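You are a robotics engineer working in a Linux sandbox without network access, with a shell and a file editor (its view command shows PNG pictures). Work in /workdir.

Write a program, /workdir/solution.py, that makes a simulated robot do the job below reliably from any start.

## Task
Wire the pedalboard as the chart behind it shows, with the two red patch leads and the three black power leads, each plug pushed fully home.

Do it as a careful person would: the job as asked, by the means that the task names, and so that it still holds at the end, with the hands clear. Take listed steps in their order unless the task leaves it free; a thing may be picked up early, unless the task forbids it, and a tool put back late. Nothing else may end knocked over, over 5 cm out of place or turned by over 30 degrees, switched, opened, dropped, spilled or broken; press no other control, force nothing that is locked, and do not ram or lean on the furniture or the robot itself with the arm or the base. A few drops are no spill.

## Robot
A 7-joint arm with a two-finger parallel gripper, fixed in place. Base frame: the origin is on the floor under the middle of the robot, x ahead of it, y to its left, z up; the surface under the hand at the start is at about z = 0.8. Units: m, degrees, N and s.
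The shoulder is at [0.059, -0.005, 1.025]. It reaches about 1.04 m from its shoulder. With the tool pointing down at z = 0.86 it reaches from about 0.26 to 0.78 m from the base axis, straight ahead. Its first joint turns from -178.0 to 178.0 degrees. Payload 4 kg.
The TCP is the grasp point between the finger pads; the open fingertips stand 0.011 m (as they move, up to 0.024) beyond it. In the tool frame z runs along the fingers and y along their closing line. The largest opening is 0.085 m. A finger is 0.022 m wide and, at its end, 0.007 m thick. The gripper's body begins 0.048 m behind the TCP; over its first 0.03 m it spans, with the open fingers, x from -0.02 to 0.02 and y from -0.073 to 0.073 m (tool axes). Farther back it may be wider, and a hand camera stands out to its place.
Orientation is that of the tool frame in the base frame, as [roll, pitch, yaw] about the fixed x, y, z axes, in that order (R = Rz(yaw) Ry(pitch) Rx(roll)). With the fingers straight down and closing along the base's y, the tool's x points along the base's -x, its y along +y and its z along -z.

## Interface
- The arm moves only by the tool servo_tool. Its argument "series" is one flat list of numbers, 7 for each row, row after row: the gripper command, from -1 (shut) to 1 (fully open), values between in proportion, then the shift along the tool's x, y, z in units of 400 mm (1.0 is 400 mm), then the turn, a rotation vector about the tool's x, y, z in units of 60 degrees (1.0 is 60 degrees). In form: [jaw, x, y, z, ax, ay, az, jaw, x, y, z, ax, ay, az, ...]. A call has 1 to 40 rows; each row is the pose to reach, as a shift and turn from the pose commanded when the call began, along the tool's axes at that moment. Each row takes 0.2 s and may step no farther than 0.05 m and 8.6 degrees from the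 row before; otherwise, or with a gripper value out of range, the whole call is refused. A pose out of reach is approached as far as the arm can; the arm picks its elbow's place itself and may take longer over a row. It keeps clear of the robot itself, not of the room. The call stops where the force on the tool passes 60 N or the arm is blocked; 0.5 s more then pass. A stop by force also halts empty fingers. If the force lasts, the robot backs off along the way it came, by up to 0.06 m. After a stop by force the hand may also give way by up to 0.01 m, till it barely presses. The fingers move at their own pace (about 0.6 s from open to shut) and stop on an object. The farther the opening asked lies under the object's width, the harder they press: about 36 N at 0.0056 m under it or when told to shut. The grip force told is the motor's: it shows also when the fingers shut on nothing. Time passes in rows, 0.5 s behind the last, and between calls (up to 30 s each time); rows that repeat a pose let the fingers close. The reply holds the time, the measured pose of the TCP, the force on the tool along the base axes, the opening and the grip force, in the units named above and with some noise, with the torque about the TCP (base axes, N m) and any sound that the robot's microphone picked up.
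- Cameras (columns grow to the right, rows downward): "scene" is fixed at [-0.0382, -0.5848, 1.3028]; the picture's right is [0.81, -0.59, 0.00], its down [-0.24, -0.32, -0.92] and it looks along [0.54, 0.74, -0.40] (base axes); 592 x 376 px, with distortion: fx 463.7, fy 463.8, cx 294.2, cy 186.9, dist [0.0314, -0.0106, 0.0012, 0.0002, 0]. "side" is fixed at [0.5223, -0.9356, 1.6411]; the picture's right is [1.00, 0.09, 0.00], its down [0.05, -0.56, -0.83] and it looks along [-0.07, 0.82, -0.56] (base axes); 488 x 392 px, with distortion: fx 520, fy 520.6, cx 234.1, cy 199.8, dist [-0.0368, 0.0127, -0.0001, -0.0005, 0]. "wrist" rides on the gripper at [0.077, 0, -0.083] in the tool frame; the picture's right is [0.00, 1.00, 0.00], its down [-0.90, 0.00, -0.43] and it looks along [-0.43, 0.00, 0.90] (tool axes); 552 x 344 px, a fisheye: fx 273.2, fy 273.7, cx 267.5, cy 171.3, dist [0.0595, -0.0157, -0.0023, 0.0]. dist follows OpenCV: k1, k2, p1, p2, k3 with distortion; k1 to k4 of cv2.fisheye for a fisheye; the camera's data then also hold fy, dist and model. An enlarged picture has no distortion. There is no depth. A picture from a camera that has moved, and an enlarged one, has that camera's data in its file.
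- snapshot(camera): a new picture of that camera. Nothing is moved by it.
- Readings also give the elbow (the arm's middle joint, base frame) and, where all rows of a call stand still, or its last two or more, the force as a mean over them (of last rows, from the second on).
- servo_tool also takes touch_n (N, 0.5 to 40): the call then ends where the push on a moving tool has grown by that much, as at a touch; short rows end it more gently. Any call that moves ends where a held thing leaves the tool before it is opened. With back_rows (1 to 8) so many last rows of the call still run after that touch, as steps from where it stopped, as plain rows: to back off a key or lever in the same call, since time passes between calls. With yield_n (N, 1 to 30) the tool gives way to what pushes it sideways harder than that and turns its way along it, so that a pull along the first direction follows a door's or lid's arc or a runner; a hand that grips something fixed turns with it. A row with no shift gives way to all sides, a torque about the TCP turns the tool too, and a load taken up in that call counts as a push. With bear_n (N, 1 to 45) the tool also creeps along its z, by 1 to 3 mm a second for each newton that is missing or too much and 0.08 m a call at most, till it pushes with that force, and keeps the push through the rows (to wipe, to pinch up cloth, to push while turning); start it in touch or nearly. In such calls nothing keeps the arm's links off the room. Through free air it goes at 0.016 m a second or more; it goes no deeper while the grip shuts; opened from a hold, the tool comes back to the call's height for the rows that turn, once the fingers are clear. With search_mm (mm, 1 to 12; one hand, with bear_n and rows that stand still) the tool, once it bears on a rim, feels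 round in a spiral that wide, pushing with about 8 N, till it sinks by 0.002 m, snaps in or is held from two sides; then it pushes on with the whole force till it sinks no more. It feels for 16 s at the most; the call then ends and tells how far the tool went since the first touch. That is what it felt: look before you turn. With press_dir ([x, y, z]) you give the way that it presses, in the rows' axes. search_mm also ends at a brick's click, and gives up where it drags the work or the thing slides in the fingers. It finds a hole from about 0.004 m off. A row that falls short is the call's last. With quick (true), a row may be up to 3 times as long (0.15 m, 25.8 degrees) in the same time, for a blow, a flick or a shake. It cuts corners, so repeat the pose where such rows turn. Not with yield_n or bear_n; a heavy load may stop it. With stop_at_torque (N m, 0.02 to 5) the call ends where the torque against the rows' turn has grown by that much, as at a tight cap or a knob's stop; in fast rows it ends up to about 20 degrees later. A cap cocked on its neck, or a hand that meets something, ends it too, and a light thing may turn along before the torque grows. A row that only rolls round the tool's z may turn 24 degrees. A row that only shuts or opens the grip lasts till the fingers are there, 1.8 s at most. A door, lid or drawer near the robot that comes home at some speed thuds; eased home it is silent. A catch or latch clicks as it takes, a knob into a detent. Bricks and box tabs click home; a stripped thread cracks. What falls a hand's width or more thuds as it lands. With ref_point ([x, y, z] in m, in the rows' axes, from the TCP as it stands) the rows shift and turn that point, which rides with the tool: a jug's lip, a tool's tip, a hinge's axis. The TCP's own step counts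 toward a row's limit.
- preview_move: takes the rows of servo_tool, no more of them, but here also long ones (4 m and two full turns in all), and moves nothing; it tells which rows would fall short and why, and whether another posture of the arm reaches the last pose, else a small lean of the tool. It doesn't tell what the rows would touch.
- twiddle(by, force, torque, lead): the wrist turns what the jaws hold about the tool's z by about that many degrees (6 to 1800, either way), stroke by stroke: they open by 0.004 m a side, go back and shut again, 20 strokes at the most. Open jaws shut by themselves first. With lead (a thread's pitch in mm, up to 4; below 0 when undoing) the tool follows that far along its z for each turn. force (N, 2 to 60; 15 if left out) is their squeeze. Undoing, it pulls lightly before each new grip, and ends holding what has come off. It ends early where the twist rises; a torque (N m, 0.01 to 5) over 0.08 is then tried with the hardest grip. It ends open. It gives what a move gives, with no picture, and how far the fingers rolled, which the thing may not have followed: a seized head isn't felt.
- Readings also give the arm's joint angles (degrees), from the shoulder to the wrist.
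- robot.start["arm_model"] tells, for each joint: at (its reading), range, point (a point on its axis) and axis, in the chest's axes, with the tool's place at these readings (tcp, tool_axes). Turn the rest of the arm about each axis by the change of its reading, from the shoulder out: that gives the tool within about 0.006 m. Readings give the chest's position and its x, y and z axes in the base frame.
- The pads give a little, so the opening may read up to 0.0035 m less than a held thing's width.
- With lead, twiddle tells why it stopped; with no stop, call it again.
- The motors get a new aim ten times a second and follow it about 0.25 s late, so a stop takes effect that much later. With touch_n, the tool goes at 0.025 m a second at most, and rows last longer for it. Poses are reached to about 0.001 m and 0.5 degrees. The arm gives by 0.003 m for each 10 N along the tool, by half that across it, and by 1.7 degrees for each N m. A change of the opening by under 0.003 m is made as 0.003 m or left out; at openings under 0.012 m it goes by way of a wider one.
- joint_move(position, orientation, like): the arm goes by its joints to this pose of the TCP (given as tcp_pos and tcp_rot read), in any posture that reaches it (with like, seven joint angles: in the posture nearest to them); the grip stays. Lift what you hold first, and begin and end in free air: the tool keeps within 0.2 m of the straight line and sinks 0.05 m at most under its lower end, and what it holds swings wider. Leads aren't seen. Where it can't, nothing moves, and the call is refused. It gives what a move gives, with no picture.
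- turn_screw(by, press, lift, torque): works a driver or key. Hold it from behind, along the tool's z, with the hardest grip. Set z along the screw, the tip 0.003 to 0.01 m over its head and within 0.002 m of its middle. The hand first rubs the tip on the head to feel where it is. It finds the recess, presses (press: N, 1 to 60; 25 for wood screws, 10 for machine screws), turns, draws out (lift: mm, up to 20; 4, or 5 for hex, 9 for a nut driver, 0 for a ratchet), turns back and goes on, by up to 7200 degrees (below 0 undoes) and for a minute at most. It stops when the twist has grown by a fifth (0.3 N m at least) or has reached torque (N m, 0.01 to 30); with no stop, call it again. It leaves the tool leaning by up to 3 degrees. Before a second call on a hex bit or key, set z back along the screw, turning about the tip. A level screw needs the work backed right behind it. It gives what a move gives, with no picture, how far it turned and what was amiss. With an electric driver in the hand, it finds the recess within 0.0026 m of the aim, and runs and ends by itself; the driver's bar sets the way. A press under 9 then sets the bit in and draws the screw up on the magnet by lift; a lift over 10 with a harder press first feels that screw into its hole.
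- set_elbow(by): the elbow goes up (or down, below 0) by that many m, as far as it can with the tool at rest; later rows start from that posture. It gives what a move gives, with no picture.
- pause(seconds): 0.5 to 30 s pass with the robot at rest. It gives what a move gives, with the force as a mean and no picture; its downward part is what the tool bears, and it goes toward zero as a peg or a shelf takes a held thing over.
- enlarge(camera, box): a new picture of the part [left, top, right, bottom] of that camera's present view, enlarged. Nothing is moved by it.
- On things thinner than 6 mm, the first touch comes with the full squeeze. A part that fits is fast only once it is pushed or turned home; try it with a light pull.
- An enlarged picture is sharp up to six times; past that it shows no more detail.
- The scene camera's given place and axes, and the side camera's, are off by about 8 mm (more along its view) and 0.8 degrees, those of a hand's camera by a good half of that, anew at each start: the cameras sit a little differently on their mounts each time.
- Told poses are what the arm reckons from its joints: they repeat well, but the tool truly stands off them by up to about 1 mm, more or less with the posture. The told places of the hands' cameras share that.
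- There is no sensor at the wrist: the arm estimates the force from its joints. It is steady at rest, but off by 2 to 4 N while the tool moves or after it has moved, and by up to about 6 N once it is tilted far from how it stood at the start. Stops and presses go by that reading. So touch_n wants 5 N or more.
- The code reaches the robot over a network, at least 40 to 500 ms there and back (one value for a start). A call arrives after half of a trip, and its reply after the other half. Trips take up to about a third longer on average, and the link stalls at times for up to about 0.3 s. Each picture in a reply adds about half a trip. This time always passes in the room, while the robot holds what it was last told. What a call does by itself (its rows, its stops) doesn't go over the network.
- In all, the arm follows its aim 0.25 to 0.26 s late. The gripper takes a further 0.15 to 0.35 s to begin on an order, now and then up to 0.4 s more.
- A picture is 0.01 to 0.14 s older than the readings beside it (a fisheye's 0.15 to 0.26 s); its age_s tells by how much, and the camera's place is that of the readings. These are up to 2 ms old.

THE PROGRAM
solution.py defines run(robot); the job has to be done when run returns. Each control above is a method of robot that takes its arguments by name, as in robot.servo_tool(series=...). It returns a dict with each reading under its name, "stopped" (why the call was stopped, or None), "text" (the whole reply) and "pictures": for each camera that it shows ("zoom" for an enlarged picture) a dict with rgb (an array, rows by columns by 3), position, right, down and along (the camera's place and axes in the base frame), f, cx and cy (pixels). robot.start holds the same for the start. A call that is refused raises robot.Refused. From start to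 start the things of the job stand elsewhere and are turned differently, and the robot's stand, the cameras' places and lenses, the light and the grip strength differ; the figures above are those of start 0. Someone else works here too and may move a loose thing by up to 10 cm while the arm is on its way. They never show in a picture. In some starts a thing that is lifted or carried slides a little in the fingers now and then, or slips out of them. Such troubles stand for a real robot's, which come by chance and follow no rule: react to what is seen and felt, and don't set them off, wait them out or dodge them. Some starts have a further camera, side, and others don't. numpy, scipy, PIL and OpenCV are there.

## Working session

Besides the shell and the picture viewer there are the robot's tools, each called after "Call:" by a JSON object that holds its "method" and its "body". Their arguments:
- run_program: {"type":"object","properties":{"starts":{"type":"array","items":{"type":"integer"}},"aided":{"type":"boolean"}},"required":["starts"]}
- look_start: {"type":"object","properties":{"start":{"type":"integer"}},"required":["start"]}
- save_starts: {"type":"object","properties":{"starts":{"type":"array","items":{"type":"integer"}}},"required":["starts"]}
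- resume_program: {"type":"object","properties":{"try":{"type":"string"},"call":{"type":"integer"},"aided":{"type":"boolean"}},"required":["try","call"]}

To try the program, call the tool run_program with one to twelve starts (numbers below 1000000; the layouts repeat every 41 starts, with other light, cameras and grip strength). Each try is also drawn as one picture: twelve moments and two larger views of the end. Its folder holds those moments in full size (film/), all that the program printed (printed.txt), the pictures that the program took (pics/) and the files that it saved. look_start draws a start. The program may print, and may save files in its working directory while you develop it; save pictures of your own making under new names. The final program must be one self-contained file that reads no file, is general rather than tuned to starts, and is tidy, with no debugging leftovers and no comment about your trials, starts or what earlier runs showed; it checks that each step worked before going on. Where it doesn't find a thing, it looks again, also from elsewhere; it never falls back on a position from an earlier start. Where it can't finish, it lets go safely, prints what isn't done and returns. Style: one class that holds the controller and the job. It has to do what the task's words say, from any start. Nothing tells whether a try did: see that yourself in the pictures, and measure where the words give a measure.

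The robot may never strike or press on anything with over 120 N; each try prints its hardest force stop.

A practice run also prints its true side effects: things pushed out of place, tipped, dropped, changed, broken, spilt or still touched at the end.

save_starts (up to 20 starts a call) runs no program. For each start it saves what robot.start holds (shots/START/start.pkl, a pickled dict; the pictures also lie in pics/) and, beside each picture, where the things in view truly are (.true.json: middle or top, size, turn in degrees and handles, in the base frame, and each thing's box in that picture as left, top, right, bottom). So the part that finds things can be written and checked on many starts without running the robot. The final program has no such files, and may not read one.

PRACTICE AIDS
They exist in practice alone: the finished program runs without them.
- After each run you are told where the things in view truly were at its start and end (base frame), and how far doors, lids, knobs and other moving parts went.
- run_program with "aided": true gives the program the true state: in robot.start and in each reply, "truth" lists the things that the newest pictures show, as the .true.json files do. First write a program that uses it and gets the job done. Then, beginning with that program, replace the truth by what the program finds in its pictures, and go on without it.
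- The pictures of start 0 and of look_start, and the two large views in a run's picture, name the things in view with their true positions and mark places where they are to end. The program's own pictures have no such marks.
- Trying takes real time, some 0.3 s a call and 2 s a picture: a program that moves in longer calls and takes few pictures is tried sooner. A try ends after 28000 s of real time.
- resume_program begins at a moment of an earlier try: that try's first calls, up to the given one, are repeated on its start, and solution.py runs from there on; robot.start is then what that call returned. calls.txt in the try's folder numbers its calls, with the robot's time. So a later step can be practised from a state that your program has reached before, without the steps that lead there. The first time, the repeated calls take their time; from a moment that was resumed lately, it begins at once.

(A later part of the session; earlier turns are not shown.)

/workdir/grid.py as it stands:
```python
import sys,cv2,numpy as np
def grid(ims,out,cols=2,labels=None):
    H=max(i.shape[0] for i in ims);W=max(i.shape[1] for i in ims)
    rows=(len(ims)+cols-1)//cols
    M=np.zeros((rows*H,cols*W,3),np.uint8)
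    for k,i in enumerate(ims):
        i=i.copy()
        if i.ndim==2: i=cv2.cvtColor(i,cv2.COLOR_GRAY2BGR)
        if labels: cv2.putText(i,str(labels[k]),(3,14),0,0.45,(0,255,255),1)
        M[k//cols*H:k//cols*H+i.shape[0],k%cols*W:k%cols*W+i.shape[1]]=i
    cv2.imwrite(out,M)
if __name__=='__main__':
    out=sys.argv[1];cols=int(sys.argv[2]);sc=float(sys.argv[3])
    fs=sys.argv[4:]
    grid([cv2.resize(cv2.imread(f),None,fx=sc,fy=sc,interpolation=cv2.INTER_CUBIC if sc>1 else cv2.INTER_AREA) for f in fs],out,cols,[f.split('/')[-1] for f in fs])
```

```bash
cd /workdir && cat src/60_grasp.py devlog.py d4.py build.sh ed.py off.py
```

```text
    # ------------------------------------------------------------------ picking a plug up

    def plugged(self, index):
        """A plug as it sits in a socket."""
        colour = SOCKET_COLOUR[index]
        middle = self.socket(index) - self.direction(self.board[2]) * PLUGS[colour].body / 2
        return SimpleNamespace(colour=colour, middle=middle, heading=self.board[2], pitch=0.0, socket=index)

    def survey(self):
        """Looks at the whole table from above and gives the view."""
        self.set_opening(FULL_OPENING)
        self.take_working_posture(self.board_pose(-0.12, 0.0, 0.31, tilt=4.0))
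        pictures = [self.zoom(self.to_base([[x, y + side * 0.15, 0] for x in (0.0, -0.3) for side in (-1, 1)]))
                    for y in (-0.3, 0.3, 0.0)]
        return self.table_view(pictures, self.to_base([-0.11, 0, 0.006]), self.board[2], (0.92, 0.42), 0.0008)

    def hand_heading(self, heading):
        """The same heading, counted the way round that the wrist can turn."""
        return self.wrap(heading, self.board[2] + 40)

    def measure_plug(self, plug):
        """Looks at a plug closely from two sides. Gives the plug and the two views, or None."""
        shape, heading = PLUGS[plug.colour], self.hand_heading(plug.heading)
        ahead, left = self.direction(heading), self.direction(heading + 90)
        spot = np.array([*plug.middle[:2], self.table + shape.width / 2])
        pictures, views, rays = [], [], []
        for side in (-1, 1):
            place = spot + 0.035 * ahead + 0.04 * side * left
            self.move(self.within_reach([*place[:2], self.table + TRAVEL_HEIGHT, heading, 0, 0]))
            pictures.append(self.zoom([spot + 0.055 * (a * ahead + b * left) for a in (-1, 1) for b in (-1, 1)]))
            views.append(self.table_view(pictures[-1:], spot, heading, (0.14, 0.14), 0.0004))
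            plug = self.fit_plug(views[-1], plug.colour, spot, heading, 0.018, 22.5)
            if plug.score < 0.58:
                return None
            rays.append(plug.middle - views[-1].eye)
        shares = np.linalg.lstsq(np.column_stack([rays[0], -rays[1]]), views[1].eye - views[0].eye, rcond=None)[0]
        plug.middle = np.mean([view.eye + share * ray for view, share, ray in zip(views, shares, rays)], 0)
        plug = self.fit_outline(pictures, plug)
        if plug.support < 0.35:
            return None
        plug.raw = (plug.middle[2] - self.table - shape.width / 2, plug.pitch)
        if abs(plug.pitch) < 3:
            plug.pitch = 0.0
        resting = self.table + shape.width / 2 + shape.body / 2 * np.sin(np.radians(abs(plug.pitch)))
        if plug.middle[2] < resting + 0.002:
            ray = plug.middle - (views[0].eye + views[1].eye) / 2
            plug.middle = plug.middle + ray * (resting - plug.middle[2]) / ray[2]
        return plug, views

    def reach_left(self, pose):
        """How much farther from the shoulder the wrist could go."""
        wrist = pose[:3] - WRIST_TO_TCP * self.rotation(pose)[:, 2]
        return ARM_REACH - np.linalg.norm(wrist - self.shoulder())

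    def within_reach(self, pose):
        """The pose, drawn toward the shoulder if the arm is too short for it."""
        pose = np.array(pose, float)
        while self.reach_left(pose) < 0.015:
            pose[:3] -= 0.005 * self.direction(self.bearing(pose))
        return pose

    def hand_clearance(self, pose, opening):
        """The least distance of the hand from the board and from the plugs that sit in it."""
        heights = np.array([0, 0.015, 0.03, 0.04, 0.051, 0.064, 0.078, 0.095])
        half_widths = np.array([0.007, 0.010, 0.016, 0.021, 0.031, 0.038, 0.044, 0.051]) + opening / 2
        half_depths = np.array([0.011, 0.011, 0.014, 0.02, 0.02, 0.02, 0.02, 0.02])
        local = [[a * depth, b * width, FINGER_REACH - height]
                 for height, width, depth in zip(heights, half_widths, half_depths)
                 for a in (-1, 0, 1) for b in np.linspace(-1, 1, 9)]
        local += [[x, y, FINGER_REACH - 0.09] for x in (-0.058, 0.095) for y in (-0.03, 0, 0.03)]
        points = self.to_board(pose[:3] + np.array(local) @ self.rotation(pose).T)
        boxes = [([0, -BOARD_HALF_LENGTH, -1], [BOARD_DEPTH, BOARD_HALF_LENGTH, 0.031]),
                 ([0, -PEDALS_HALF_LENGTH, -1], [BOARD_DEPTH, PEDALS_HALF_LENGTH, 0.079]),
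                 ([0.015, -PEDALS_HALF_LENGTH, -1], [BOARD_DEPTH, PEDALS_HALF_LENGTH, 0.093])]
        boxes += [([-0.04, SOCKET_Y[index] - 0.007, -1], [0, SOCKET_Y[index] + 0.007, SOCKET_HEIGHT + 0.007])
                  for index in self.filled]
        return min(np.linalg.norm(np.maximum(np.maximum(low - points, points - high), 0), axis=1).min()
                   for low, high in boxes)

    def plan_grasp(self, plug, views):
        """The best way to take a plug: pose, opening, grip point and a cost, which is 0 if all is clear."""
        shape = PLUGS[plug.colour]
        ahead, left = self.direction(plug.heading), self.direction(plug.heading + 90)
        things = [np.maximum(*view.mask.values()) for view in views]
        plans = []
        for shift in (0.0, -0.003, 0.003, -0.006, 0.006):
            point = self.along_plug(plug, shape.grip + shift)
            if shape.grip + shift - 0.011 < shape.shaft + 0.0005 + 0.004 * (plug.colour == 'black'):
                continue
            for gap in (0.005, 0.003):
                along, aside = np.meshgrid(np.linspace(-0.012, 0.012, 13),
                                           shape.width / 2 + np.linspace(0.0025, gap + 0.008, 7))
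                clutter = 0.0
                for side in (-1, 1):
                    points = point + along.reshape(-1, 1) * ahead + side * aside.reshape(-1, 1) * left
                    clutter += np.mean([self.sample(thing, self.view_pixels(view, points)).mean()
                                        for thing, view in zip(things, views)])
                opening = shape.width + 2 * gap
                for roll in (0, 6, -6, 12, -12):
                    pose = np.array([*point, self.hand_heading(plug.heading), plug.pitch, roll])
                    lowest = 0.0014 + (opening / 2 + 0.007) * np.sin(np.radians(abs(roll))) \
                        + 0.011 * np.sin(np.radians(abs(plug.pitch)))
                    depth = min(point[2] - self.table - lowest, shape.width / 2 - 0.0014)
                    pose[:3] -= (FINGER_REACH - depth) * self.rotation(pose)[:, 2]
                    room = min(self.hand_clearance(pose, opening) - 0.004, self.reach_left(pose))
                    cost = (6 * clutter + 20 * abs(shift) + 60 * (0.005 - gap) + 0.03 * abs(roll)
                            + 40 * max(0.004 - room, 0) + 10 * (room < 0))
                    plans.append(SimpleNamespace(pose=pose, opening=opening, grip=shape.grip + shift,
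                                                 depth=depth, cost=cost, clutter=clutter, room=room))
        return min(plans, key=lambda plan: plan.cost)

    def work_fingers(self, opening):
        self.set_opening(opening)
        return self.servo([self.pose] * 2)['opening']

    def grasp(self, plug, plan):
        """Takes a plug as planned. Gives where its tip is in the tool frame, or None."""
        self.set_opening(plan.opening)
        self.move(np.r_[plan.pose[:2], self.table + TRAVEL_HEIGHT, plan.pose[3:]])
        self.move(plan.pose + [0, 0, 0.008, 0, 0, 0], step=0.005, touch_n=10)
        if self.pose[2] < plan.pose[2] + 0.011:
            self.move(plan.pose, step=0.001, touch_n=6)
        if self.reading['stopped']:
            self.move(self.pose + [0, 0, 0.001, 0, 0, 0])
        if self.pose[2] - plan.pose[2] < plan.depth - 0.001:
            opening, width = self.work_fingers(0.0), PLUGS[plug.colour].width
            if width - 0.0025 < opening < width + 0.0015:
                tip = self.axes.T @ (self.along_plug(plug, 0) - self.pose[:3])
                return tip * [1, 0, 1]
            self.work_fingers(plan.opening)
        self.rise()
        return None

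    def rise(self):
        """Goes straight up to where the hand is free to travel."""
        if self.pose[2] < self.table + TRAVEL_HEIGHT - 0.005:
            self.move(np.r_[self.pose[:2], self.table + TRAVEL_HEIGHT, self.pose[3:]], step=0.02)


import pickle, time, builtins
LOG=open('log.txt','w')
def say(*a): builtins.print(*a); print(*a)
def print(*a): builtins.print(*a,file=LOG,flush=True)
np.set_printoptions(precision=4, suppress=True, linewidth=220)
SKIP=('time','tcp_pos','tcp_rot','force','moment','opening','gripper_force','joint angles','elbow','stopped','text','truth','pictures','chest position','chest axes','arm_model',"joints allow a turn about the tool's z of")
class Logged:
    def __init__(s, robot):
        s.r=robot; s.start=robot.start; s.Refused=robot.Refused; s.n=0; s.npic=0; s.job=None; s.truth=robot.start.get('truth')
    def __getattr__(s, name):
        f=getattr(s.r,name)
        def g(**kw):
            try: r=f(**kw)
            except s.Refused as e:
                print('  REFUSED',name,e); raise
            s.n+=1
            if r.get('truth'): s.truth=r['truth']
            if r.get('pictures'):
                s.npic+=1; print(f'  #{s.n} {name} {kw}')
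            else:
                j=s.job; p=np.array(r['tcp_pos'])
                b=j.to_board(p) if j is not None and j.board is not None else p
                o={k:v for k,v in kw.items() if k not in('series','position','orientation','like')}
                print(f"  #{s.n} t{r['time']} {name[:5]}{len(kw.get('series',[]))//7} {o or ''} b={b} rot={r['tcp_rot']} F={r['force']} op={r['opening']} q={np.round(r['joint angles']).astype(int)}",r['stopped'] or '',{k:v for k,v in r.items() if k not in SKIP} or '')
            return r
        return g
def dump(name,obj): pickle.dump(obj,open(name+'.pkl','wb'))
def true_board(log):
    t=log.truth; t=t['things'] if isinstance(t,dict) else t
    for x in t or []:
        if x['name']=='pedalboard': return x
def truth_plugs(log,j):
    t=log.truth; t=t['things'] if isinstance(t,dict) else t
    return [(x['name'][:5],np.array(x['centre']),x['tilt']) for x in t if 'plug' in x['name']]
def nearest_truth(log,j,c):
    T=truth_plugs(log,j)
    return min(T,key=lambda t:np.linalg.norm(t[1]-c)) if T else ('none',np.zeros(3),0)
def plug_err(log,j,p):
    c=j.along_plug(p,0.035 if p.colour=='red' else 0.022); t=nearest_truth(log,j,c); e=c-t[1]
    return (np.array([e@j.direction(p.heading),e@j.direction(p.heading+90),e[2]])*1000).round(1),t[2]
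def setup(robot):
    log=Logged(robot); j=PedalboardWiring(log); log.job=j
    j.board=j.board_by_colour(robot.start['pictures']['scene'])
    j.turn_wrist_over()
    j.take_working_posture(j.overview_pose())
    j.board=j.board_by_colour(j.snapshot())
    ok=j.calibrate(); print('CAL',ok,list(j.board),list(j.wrist_error))
    return log,j
def draw(j,view,plugs):
    im=np.dstack([1-view.mask['black']-view.mask['red']]*2+[1-view.mask['black']]); im=(np.clip(im,0,1)*200+55).astype(np.uint8).copy()
    for p in plugs:
        a,b=j.view_pixels(view,[j.along_plug(p,0),p.middle]).round().astype(int)
        cv2.line(im,tuple(map(int,a)),tuple(map(int,b)),(0,200,0),1); cv2.circle(im,tuple(map(int,b)),2,(0,255,255),-1)
        cv2.putText(im,'%.2f'%p.score,(int(b[0])-10,int(b[1])-10),0,0.45,(200,0,0),1)
        if getattr(p,'cable',None) is not None:
            px=j.view_pixels(view,p.cable); cv2.polylines(im,[px.round().astype(np.int32)],False,(255,200,0),1)
            m=px[len(px)//2] if len(px)%2 else (px[len(px)//2]+px[len(px)//2-1])/2
            cv2.putText(im,'%.0f/%d'%(p.trace_cost,len(px)),(int(m[0]),int(m[1])),0,0.45,(0,120,0),1)
    return im
def inhand(log,j,colour):
    t=nearest_truth(log,j,j.pose[:3]-0.02*UP); c=j.axes.T@(t[1]-j.pose[:3])
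    return 'inhand true centre %s tilt %s'%((c*1000).round(1),t[2])
def allplugs(log,j,name):
    return [(j.to_board(t[1]).round(3).tolist(),t[2]) for t in truth_plugs(log,j) if t[0]==name]
def scene(j,name):
    p=j.zoom(j.to_base([[x,y,z] for x in(0,-0.25) for y in(-0.38,0.38) for z in(0,0.2)]),'scene'); cv2.imwrite(name+'.png',p['rgb'][:,:,::-1])
def run(robot):
    log,j=setup(robot)
    v=j.survey(); P=j.find_plugs(v,'black'); j.pair_up(v,P)
    p=sorted(P,key=lambda p:j.to_board(p.middle)[1])[:2]
    side=lambda p:(p.partner.middle-p.middle)@j.direction(p.heading+90)
    p=[q for q in p if side(q)<0][0]
    j.set_opening(0.021); j.move(j.within_reach([*p.middle[:2],1.0,j.hand_heading(p.heading),0,0]))
    q,views=j.measure_plug(p); pl=j.plan_grasp(q,views); print('PLUG',q,pl,plug_err(log,j,q))
    tip=j.grasp(q,pl); print('TIP',tip)
    j.zoom(j.pose[:3]+np.array([[-0.035,0,0.02],[0.035,0,0.02]])@j.axes.T); print(inhand(log,j,'black'))
    def rep(n):
        scene(j,n); print('PL',n,allplugs(log,j,'power'))
    j.rise(); rep('s0')
    j.move(j.board_pose(-0.13,-0.2,0.3,heading=j.pose[3]-j.board[2])); rep('s1')
    j.move(j.board_pose(-0.13,-0.28,0.36,tilt=0)); rep('s2')
    j.move(j.board_pose(-0.08,-0.3,0.28)); rep('s3')
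    j.move(j.board_pose(-0.07,-0.22,0.18)); rep('s4')
    j.move(j.board_pose(-0.05,SOCKET_Y[8],0.11)); rep('s5')
    def sp(depth,dy=0,dz=0):
        p=j.board_pose(depth,SOCKET_Y[8]+dy,SOCKET_HEIGHT+dz); p[:3]-=j.rotation(p)@tip; return p
    j.move(sp(-0.012)); rep('s6')
    pic=j.zoom(j.pose[:3]+np.array([[-0.05,0,0.02],[0.035,0,0.02]])@j.axes.T); print(inhand(log,j,'black'))
    f=j.find_sockets(pic,[8],0.006); print('RING',f,j.project(pic,j.socket(8)),pic['f'])
    for dep in np.arange(-0.004,0.024,0.001):
        j.move(sp(dep),step=0.001,touch_n=30); print('DEP %.4f'%dep,j.to_board(j.pose[:3]+j.axes@tip)-[0,SOCKET_Y[8],SOCKET_HEIGHT],np.dot(j.reading['force'],j.direction(j.board[2])))
        if 'heard' in j.reading or np.dot(j.reading['force'],j.direction(j.board[2]))<-16: break
    rep('s7')
#!/bin/bash
# usage: build.sh [dev file]
cd /workdir
cat src/[0-9]*.py > solution.py
if [ -n "$1" ]; then cat devlog.py "$1" >> solution.py; else cat src/tail.py >> solution.py; fi
python3 -m py_compile solution.py && wc -l solution.py
def sub(f,a,b,n=1):
    f='/workdir/'+f; s=open(f).read(); assert a in s,('missing',a); assert n==0 or s.count(a)==n,(s.count(a),a); open(f,'w').write(s.replace(a,b))
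def method(f,name,new):
    """replace the method `name` (with decorators) by new text"""
    import re
    f='/workdir/'+f; s=open(f).read()
    m=re.search(r'(    @staticmethod\n)?    def '+name+r'\(.*?(?=\n    (def |@|# ---)|\Z)',s,re.S); assert m,name
    new=new.strip('\n')+'\n' if new.strip() else ''
    rest=s[m.end():]
    if not rest: rest='\n'
    if not new: rest=rest[1:]
    open(f,'w').write(s[:m.start()]+new+rest)
import sys,pickle,json,glob,types,numpy as np,cv2
src=''.join(open(f).read() for f in sorted(glob.glob('/workdir/src/[0-9]*.py')))
M=types.ModuleType('sol'); exec(compile(src,'/workdir/tmp/sol.py','exec'),M.__dict__); open('/workdir/tmp/sol.py','w').write(src)
from grid import grid
np.set_printoptions(precision=4,suppress=True,linewidth=200)
def job(start,board=None,err=None):
    r=types.SimpleNamespace(start=start); j=M.PedalboardWiring(r); j.board=board
    if err is not None: j.wrist_error=err
    return j
def pic(path):
    d=json.load(open(path+'.json')); d={k:(np.array(v) if isinstance(v,list) else v) for k,v in d.items()}
    d['rgb']=cv2.imread(path+'.png')[:,:,::-1].copy(); return d
```

```bash
cd /workdir && ls runs runs/016* | head -60; ls shots/3; cat shots/3/pics/*scene*.true.json | head -c 2500
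```

```text
runs:
003_start0
004_start0
005_start0
006_start0
007_start0
008_start0
009_start0
010_start0
011_start0
012_start1
012_start24
012_start37
013_start16
013_start17
013_start23
013_start26
013_start28
013_start35
013_start5
013_start7
014_start26
014_start7
015_start26
016_start1

runs/016_start1:
calls.txt
film
film.png
log.txt
pics
printed.txt
s0.png
s1.png
s2.png
s3.png
s4.png
s5.png
s6.png
s7.png
solution.py
pics
start.pkl
{"time_s": 0.0, "things": [{"name": "red patch lead", "centre": [0.523, 0.232, 0.803], "corners": [[0.537, 0.297, 0.803], [0.46, 0.172, 0.807], [0.501, 0.148, 0.807], [0.574, 0.278, 0.803]], "top_z": 0.807, "box": [265, 222, 291, 242]}, {"name": "patch plug", "centre": [0.443, 0.143, 0.807], "size": [0.014, 0.014, 0.07], "yaw": 70.0, "tilt": 90, "foot_top_z": [0.8, 0.814], "box": [265, 242, 272, 256]}, {"name": "patch plug", "centre": [0.485, 0.119, 0.807], "size": [0.014, 0.014, 0.07], "yaw": 139.0, "tilt": 90, "foot_top_z": [0.8, 0.814], "box": [288, 241, 295, 255]}, {"name": "red patch lead", "centre": [0.48, -0.091, 0.804], "corners": [[0.491, -0.002, 0.807], [0.445, -0.014, 0.807], [0.472, -0.164, 0.809], [0.501, -0.159, 0.805]], "top_z": 0.809, "box": [314, 266, 395, 305]}, {"name": "patch plug", "centre": [0.437, 0.018, 0.807], "size": [0.014, 0.014, 0.07], "yaw": -168.0, "tilt": 90, "foot_top_z": [0.8, 0.814], "box": [285, 264, 314, 277]}, {"name": "patch plug", "centre": [0.483, 0.03, 0.807], "size": [0.014, 0.014, 0.07], "yaw": -169.0, "tilt": 90, "foot_top_z": [0.8, 0.814], "box": [301, 256, 331, 269]}, {"name": "black power lead", "centre": [0.429, 0.357, 0.802], "corners": [[0.455, 0.425, 0.802], [0.359, 0.296, 0.806], [0.399, 0.27, 0.806], [0.486, 0.408, 0.802]], "top_z": 0.806, "box": [202, 214, 233, 236]}, {"name": "power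 plug", "centre": [0.348, 0.28, 0.805], "size": [0.011, 0.011, 0.044], "yaw": 136.0, "tilt": 90, "foot_top_z": [0.8, 0.811], "box": [197, 235, 203, 244]}, {"name": "power plug", "centre": [0.388, 0.253, 0.805], "size": [0.011, 0.011, 0.044], "yaw": -4.0, "tilt": 90, "foot_top_z": [0.8, 0.811], "box": [218, 235, 225, 244]}, {"name": "black power lead", "centre": [0.312, -0.026, 0.801], "corners": [[0.332, 0.064, 0.805], [0.262, -0.082, 0.797], [0.293, -0.096, 0.801], [0.375, 0.041, 0.805]], "top_z": 0.805, "box": [234, 275, 271, 330]}, {"name": "power plug", "centre": [0.342, 0.081, 0.805], "size": [0.011, 0.011, 0.044], "yaw": -28.0, "tilt": 90, "foot_top_z": [0.799, 0.812], "box": [235, 266, 242, 278]}, {"name": "power plug", "centre": [0.384, 0.059, 0.805], "size": [0.011, 0.011, 0.044], "yaw": -27.0, "tilt": 90, "foot_top_z": [0.799, 0.812], "box": [261, 265, 268, 276]}, {"name": "black power lead", "centre": [0.447, -0.243, 0.802], "corners": [[0.468, -0.153, 0.806], [0.42, -0.154, 0.806], [0.431, -0.316, 0.802], [0.465, -0.312, 0.802]], "top_z": 0.806, "box": [353, 304, 460, 367]}, {"name": "power plug", "centre": [0.4
```

View /workdir/start0/pics/000_side.png

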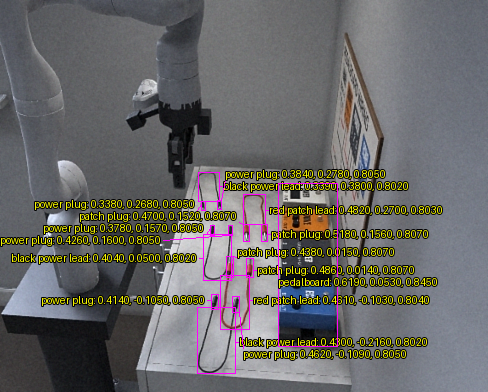

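```bash
cd /workdir && python3 grid.py tmp/g.png 4 0.55 runs/016_start1/s[0-7].png && grep -v '#' runs/016_start1/log.txt | cut -c1-330 | head -20; tail -3 runs/016_start1/log.txt | cut -c1-300
```

```text
CAL True [np.float64(0.5019344382892071), np.float64(0.3427025313377527), np.float64(48.491207782598636)] [np.float64(-0.004307860980234822), np.float64(-0.002312881420959755), np.float64(0.0016900789960738421), np.float64(0.001979748139603817), np.float64(0.0008886481364188602), np.float64(-0.0048440989236222705)]
PLUG namespace(colour='black', middle=array([0.4781, 0.0912, 0.8055]), heading=np.float64(149.69919414745178), pitch=0.0, support=np.float64(0.7674418604651163), raw=(np.float64(-0.0018311086121865442), np.float64(-0.8171968744725424))) namespace(pose=array([  0.4835,   0.088 ,   0.8256, 149.6992,   0.    ,   0.    ]), opening=0
TIP [-0.028  -0.      0.0204]
inhand true centre [-5.3 -0.8 20.9] tilt 90
PL s0 [([-0.2, 0.237, 0.005], 90), ([-0.155, 0.221, 0.005], 90), ([-0.213, 0.066, 0.005], 90), ([-0.165, 0.071, 0.005], 90), ([-0.204, -0.15, 0.109], 90), ([-0.154, -0.14, 0.005], 90)]
PL s1 [([-0.2, 0.237, 0.005], 90), ([-0.155, 0.221, 0.005], 90), ([-0.213, 0.066, 0.005], 90), ([-0.165, 0.071, 0.005], 90), ([-0.131, -0.194, 0.279], 90), ([-0.144, -0.141, 0.012], 63)]
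PL s2 [([-0.2, 0.237, 0.005], 90), ([-0.155, 0.221, 0.005], 90), ([-0.213, 0.066, 0.005], 90), ([-0.165, 0.071, 0.005], 90), ([-0.124, -0.28, 0.34], 90), ([-0.158, -0.197, 0.018], 37)]
PL s3 [([-0.2, 0.237, 0.005], 90), ([-0.155, 0.221, 0.005], 90), ([-0.213, 0.066, 0.005], 90), ([-0.165, 0.071, 0.005], 90), ([-0.075, -0.301, 0.26], 90), ([-0.156, -0.211, 0.01], 66)]
PL s4 [([-0.2, 0.237, 0.005], 90), ([-0.155, 0.221, 0.005], 90), ([-0.213, 0.066, 0.005], 90), ([-0.165, 0.071, 0.005], 90), ([-0.065, -0.22, 0.159], 90), ([-0.138, -0.193, 0.007], 84)]
PL s5 [([-0.2, 0.237, 0.005], 90), ([-0.155, 0.221, 0.005], 90), ([-0.213, 0.066, 0.005], 90), ([-0.165, 0.071, 0.005], 90), ([-0.045, -0.096, 0.089], 91), ([-0.121, -0.171, 0.006], 90)]
PL s6 [([-0.2, 0.237, 0.005], 90), ([-0.155, 0.221, 0.005], 90), ([-0.213, 0.066, 0.005], 90), ([-0.165, 0.071, 0.005], 90), ([-0.036, -0.096, 0.049], 91), ([-0.119, -0.171, 0.006], 90)]
inhand true centre [-4.3  0.3 20. ] tilt 91
RING {8: array([268.3233, 499.7821])} [272.1726 500.7836] 1029.6
DEP -0.0040 [-0.004  -0.0002 -0.0002] 0.31414367284710676
DEP -0.0030 [-0.0024 -0.0002  0.0005] -0.19283033657874696
DEP -0.0020 [-0.0023  0.     -0.0004] -0.12655683957651
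DEP -0.0010 [-0.0009  0.      0.0004] 0.4466906668515807
DEP 0.0000 [-0.0001 -0.0001 -0.    ] 0.5964614730201326
DEP 0.0010 [ 0.0012 -0.0008 -0.0003] -0.538053230980121
DEP 0.0020 [ 0.0013 -0.0008 -0.0002] -0.6904457888027482
DEP 0.0100 [ 0.0097 -0.001  -0.0002] -11.8895552782358
  #67 enlarge {'camera': 'scene', 'box': [149, 262, 574, 282]}
PL s7 [([-0.2, 0.237, 0.005], 90), ([-0.155, 0.221, 0.005], 90), ([-0.213, 0.066, 0.005], 90), ([-0.165, 0.071, 0.005], 90), ([-0.013, -0.097, 0.049], 90), ([-0.119, -0.171, 0.006], 90)]
```

View /workdir/tmp/g.png

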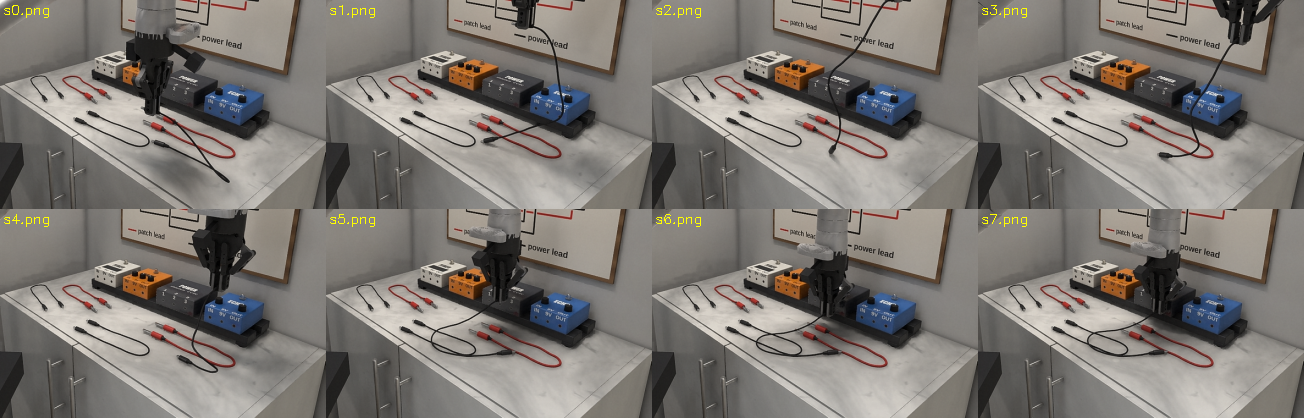

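```bash
cd /workdir && for r in 009 010 011; do echo == $r; awk '/^def run/,0' runs/${r}_start0/solution.py | cut -c1-200 | tail -22; grep -v '#' runs/${r}_start0/printed.txt | cut -c1-200 | tail -12; done
```

```text
== 009
def run(robot):
    c=C(robot); c.g=-1
    out=[]
    R=toolR(-1)
    for dy,dz in [(0,z) for z in (-5,-3,-2,-1,0,1,2,3,5)]+[(y,0) for y in (-4,-3,-2,-1,1,2,3,4)]:
        p=np.array([0.506,0.159+dy/1000,0.8665+dz/1000])
        c.move(p,R,step=0.006,hold=1)
        p0=c.last['tcp_pos']
        r=c.move(p+[0.014,-0.0002,0],R,step=0.002,touch_n=6)
        out.append((dy,dz,p0,r['tcp_pos'],r['force'],bool(r['stopped']),plugs(r)[0],r.get('sound')))
        c.move(np.array(r['tcp_pos'])-[r['tcp_pos'][0]-0.506,0,0],R,step=0.006)
    for o in out: print('RES',o)
RES (0, 1, [0.5054, 0.1589, 0.8665], [0.5204, 0.1593, 0.8675], [-1.3, 2.2, -1.9], False, ('patch', [0.532, 0.16, 0.849], 90), None)
RES (0, 2, [0.5058, 0.1599, 0.8679], [0.5192, 0.1594, 0.868], [-0.7, 2.4, -1.6], True, ('patch', [0.53, 0.16, 0.849], 90), None)
RES (0, 3, [0.5063, 0.159, 0.8687], [0.516, 0.1591, 0.8689], [-1.8, 0.1, -0.2], True, ('patch', [0.527, 0.16, 0.851], 89), None)
RES (0, 5, [0.5056, 0.1592, 0.8715], [0.5156, 0.1591, 0.8695], [-1.2, 0.6, -2.1], True, ('patch', [0.527, 0.16, 0.851], 89), None)
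RES (-4, 0, [0.5052, 0.1547, 0.8658], [0.5143, 0.1555, 0.8659], [-0.3, -0.6, 0.1], True, ('patch', [0.525, 0.156, 0.847], 89), None)
RES (-3, 0, [0.5062, 0.1564, 0.8662], [0.5145, 0.1559, 0.8659], [-0.7, 0.4, 0.8], True, ('patch', [0.525, 0.156, 0.847], 89), None)
RES (-2, 0, [0.5056, 0.1572, 0.8662], [0.5147, 0.1572, 0.8664], [-1.3, 0.8, 1.1], True, ('patch', [0.526, 0.158, 0.848], 90), None)
RES (-1, 0, [0.5059, 0.1584, 0.8661], [0.5151, 0.1579, 0.8669], [-0.5, 1.9, 1.9], True, ('patch', [0.526, 0.158, 0.848], 89), None)
RES (1, 0, [0.5061, 0.1604, 0.8663], [0.5164, 0.1596, 0.8666], [0.1, 0.5, 1.4], True, ('patch', [0.528, 0.16, 0.848], 90), None)
RES (2, 0, [0.5066, 0.1613, 0.8662], [0.5168, 0.1604, 0.8674], [-1.0, -1.1, 0.3], True, ('patch', [0.528, 0.161, 0.849], 90), None)
RES (3, 0, [0.5064, 0.1616, 0.8666], [0.5157, 0.1616, 0.8671], [0.3, -0.9, 1.3], True, ('patch', [0.527, 0.162, 0.849], 89), None)
RES (4, 0, [0.5062, 0.1628, 0.8664], [0.5148, 0.1624, 0.8664], [-0.5, -0.1, 0.6], True, ('patch', [0.526, 0.163, 0.848], 89), None)
== 010
def run(robot):
    c=C(robot); c.g=-1
    R=toolR(-1)
    for dy,dz in [(2,1.5),(-1,-1),(0,3)]:
        c.move([0.510,0.1597+dy/1000,0.8673+dz/1000],R,step=0.006,hold=1)
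        rel(c,[-0.008,0,0],4,touch_n=5)
        r=rel(c,[0,0,0],3,bear_n=10,search_mm=4,press_dir=[-1,0,0]); print(r['text'])
        c.move([0.506,r['tcp_pos'][1],r['tcp_pos'][2]],R,step=0.01)
    c.move([0.510,0.1597,0.8673],R,step=0.006,hold=1)
    for i in range(21):
        r=rel(c,[-0.002,0,0],1,2)
    c.snap('in'); c.snap('inz',box=[222,190,314,282]);c.snap('s3','scene',box=[250,150,350,230])
    r=rel(c,[0.002,0,0],1,2)
    r=rel(c,[0.002,0,0],1,2)
    r=rel(c,[0.0,0,0],1,2,g=-0.5)
    r=rel(c,[0.0,0,-0.05],3,0,g=-0.5)
    c.snap('out');c.snap('s5','scene',box=[200,150,380,280])
rel [-0.002, 0, 0] {} time=82.9 tcp_pos=[0.5443, 0.1593, 0.8677] tcp_rot=[-179.7, -0.5, 179.1] force=[-12.0, -0.2, 2.7] moment=[-0.16, -0.39, 0.07] opening=0.0136 gripper_force=36.0 joint angles=[-9.4
     ('patch', [0.555, 0.16, 0.849], 89) ('pedal', [0.619, 0.053, 0.845], 0)
rel [-0.002, 0, 0] {} time=84.2 tcp_pos=[0.5444, 0.1594, 0.8677] tcp_rot=[-179.6, -0.7, 179.1] force=[-16.1, -1.6, 4.8] moment=[-0.2, -0.34, 0.03] opening=0.0136 gripper_force=35.8 joint angles=[-9.2,
     ('patch', [0.555, 0.16, 0.849], 89) ('pedal', [0.619, 0.053, 0.845], 0)
rel [0.002, 0, 0] {} time=86.4 tcp_pos=[0.5443, 0.1593, 0.8675] tcp_rot=[-179.7, -0.5, 179.1] force=[-11.0, -0.4, 3.2] moment=[-0.19, -0.35, 0.04] opening=0.0136 gripper_force=35.6 joint angles=[-9.3,
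     ('patch', [0.555, 0.16, 0.849], 89) ('pedal', [0.619, 0.053, 0.845], 0)
rel [0.002, 0, 0] {} time=87.7 tcp_pos=[0.5443, 0.1593, 0.8674] tcp_rot=[-179.8, -0.4, 179.1] force=[-8.5, 0.3, 2.5] moment=[-0.19, -0.36, 0.07] opening=0.0136 gripper_force=35.7 joint angles=[-9.4, 4
     ('patch', [0.555, 0.16, 0.849], 90) ('pedal', [0.619, 0.053, 0.845], 0)
rel [0.0, 0, 0] {} time=89.8 tcp_pos=[0.5443, 0.1593, 0.8675] tcp_rot=[-179.8, -0.4, 179.1] force=[-0.1, 0.9, 0.5] moment=[-0.16, -0.41, 0.09] opening=0.0212 gripper_force=0.0 joint angles=[-9.4, 48.0
     ('patch', [0.555, 0.16, 0.849], 90) ('pedal', [0.619, 0.053, 0.845], 0)
rel [0.0, 0, -0.05] {} time=91.1 tcp_pos=[0.5477, 0.1592, 0.9177] tcp_rot=[-179.9, 0.3, 179.1] force=[-0.7, -0.7, -0.2] moment=[0.09, -0.08, -0.03] opening=0.0212 gripper_force=0.1 joint angles=[-10.2
     ('patch', [0.555, 0.16, 0.849], 90) ('pedal', [0.619, 0.053, 0.845], 0)
== 011
def run(robot):
    c=C(robot); c.g=-1
    R=toolR(-1); k=0
    def look():
        nonlocal k
        r=c.snap(f's{k}','scene',box=[130,60,430,330]); k+=1; print('   PL',plugs(r)[:2])
    for p in [(0.48,0.16,0.89),(0.48,0.36,0.89),(0.5,0.16,0.89),(0.535,0.16,0.91)]:
        c.move(p,R,step=0.025); look()
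    robot.pause(seconds=20); look()
    for p in [(0.5,0.25,1.0),(0.5,0.3,1.1),(0.5,0.35,1.2),(0.5,0.35,1.08),(0.5,0.25,0.98),(0.5,0.16,0.89),(0.535,0.16,0.91)]:
        c.move(p,R,step=0.025); look()
move [0.5 0.3 1.1] time=64.7 tcp_pos=[0.5001, 0.3002, 1.1] tcp_rot=[179.8, -0.1, 178.8] force=[-0.6, 0.6, -0.9] moment=[-0.02, -0.2, 0.02] opening=0.014 gripper_force=36.0 joint angles=[12.1, 39.8, -5
   PL [('patch', [0.511, 0.3, 1.081], 90), ('patch', [0.454, 0.35, 0.827], 41)]
move [0.5  0.35 1.2 ] time=66.7 tcp_pos=[0.4996, 0.337, 1.1742] tcp_rot=[-179.7, 0.2, 179.3] force=[1.1, 0.3, -0.8] moment=[0.11, 0.03, 0.01] opening=0.014 gripper_force=35.7 joint angles=[30.1, 42.9,
   PL [('patch', [0.51, 0.337, 1.156], 90), ('patch', [0.415, 0.361, 0.835], 9)]
move [0.5  0.35 1.08] time=68.5 tcp_pos=[0.5007, 0.3494, 1.0786] tcp_rot=[-180.0, -0.1, 178.6] force=[-0.8, 0.5, 1.9] moment=[0.03, -0.33, 0.13] opening=0.014 gripper_force=35.6 joint angles=[23.0, 41
   PL [('patch', [0.511, 0.35, 1.06], 90), ('patch', [0.435, 0.38, 0.828], 38)]
move [0.5  0.25 0.98] time=70.7 tcp_pos=[0.5002, 0.2508, 0.9807] tcp_rot=[179.9, 0.1, 179.0] force=[-0.3, -0.5, 1.3] moment=[0.21, -0.04, -0.02] opening=0.014 gripper_force=35.5 joint angles=[6.5, 35.
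   PL [('patch', [0.511, 0.251, 0.963], 90), ('patch', [0.467, 0.38, 0.808], 82)]
move [0.5  0.16 0.89] time=73.7 tcp_pos=[0.5001, 0.1598, 0.8896] tcp_rot=[-180.0, 0.1, 179.0] force=[0.0, 1.7, 2.0] moment=[-0.16, 0.11, 0.15] opening=0.014 gripper_force=36.3 joint angles=[-4.8, 36.9
   PL [('patch', [0.512, 0.16, 0.871], 90), ('patch', [0.466, 0.356, 0.807], 90)]
move [0.535 0.16  0.91 ] time=76.0 tcp_pos=[0.5348, 0.1604, 0.9106] tcp_rot=[-180.0, -0.2, 179.1] force=[0.3, 0.5, -0.1] moment=[-0.06, -0.09, 0.28] opening=0.014 gripper_force=35.7 joint angles=[-4.5
   PL [('patch', [0.546, 0.161, 0.892], 90), ('patch', [0.465, 0.337, 0.807], 90)]
```

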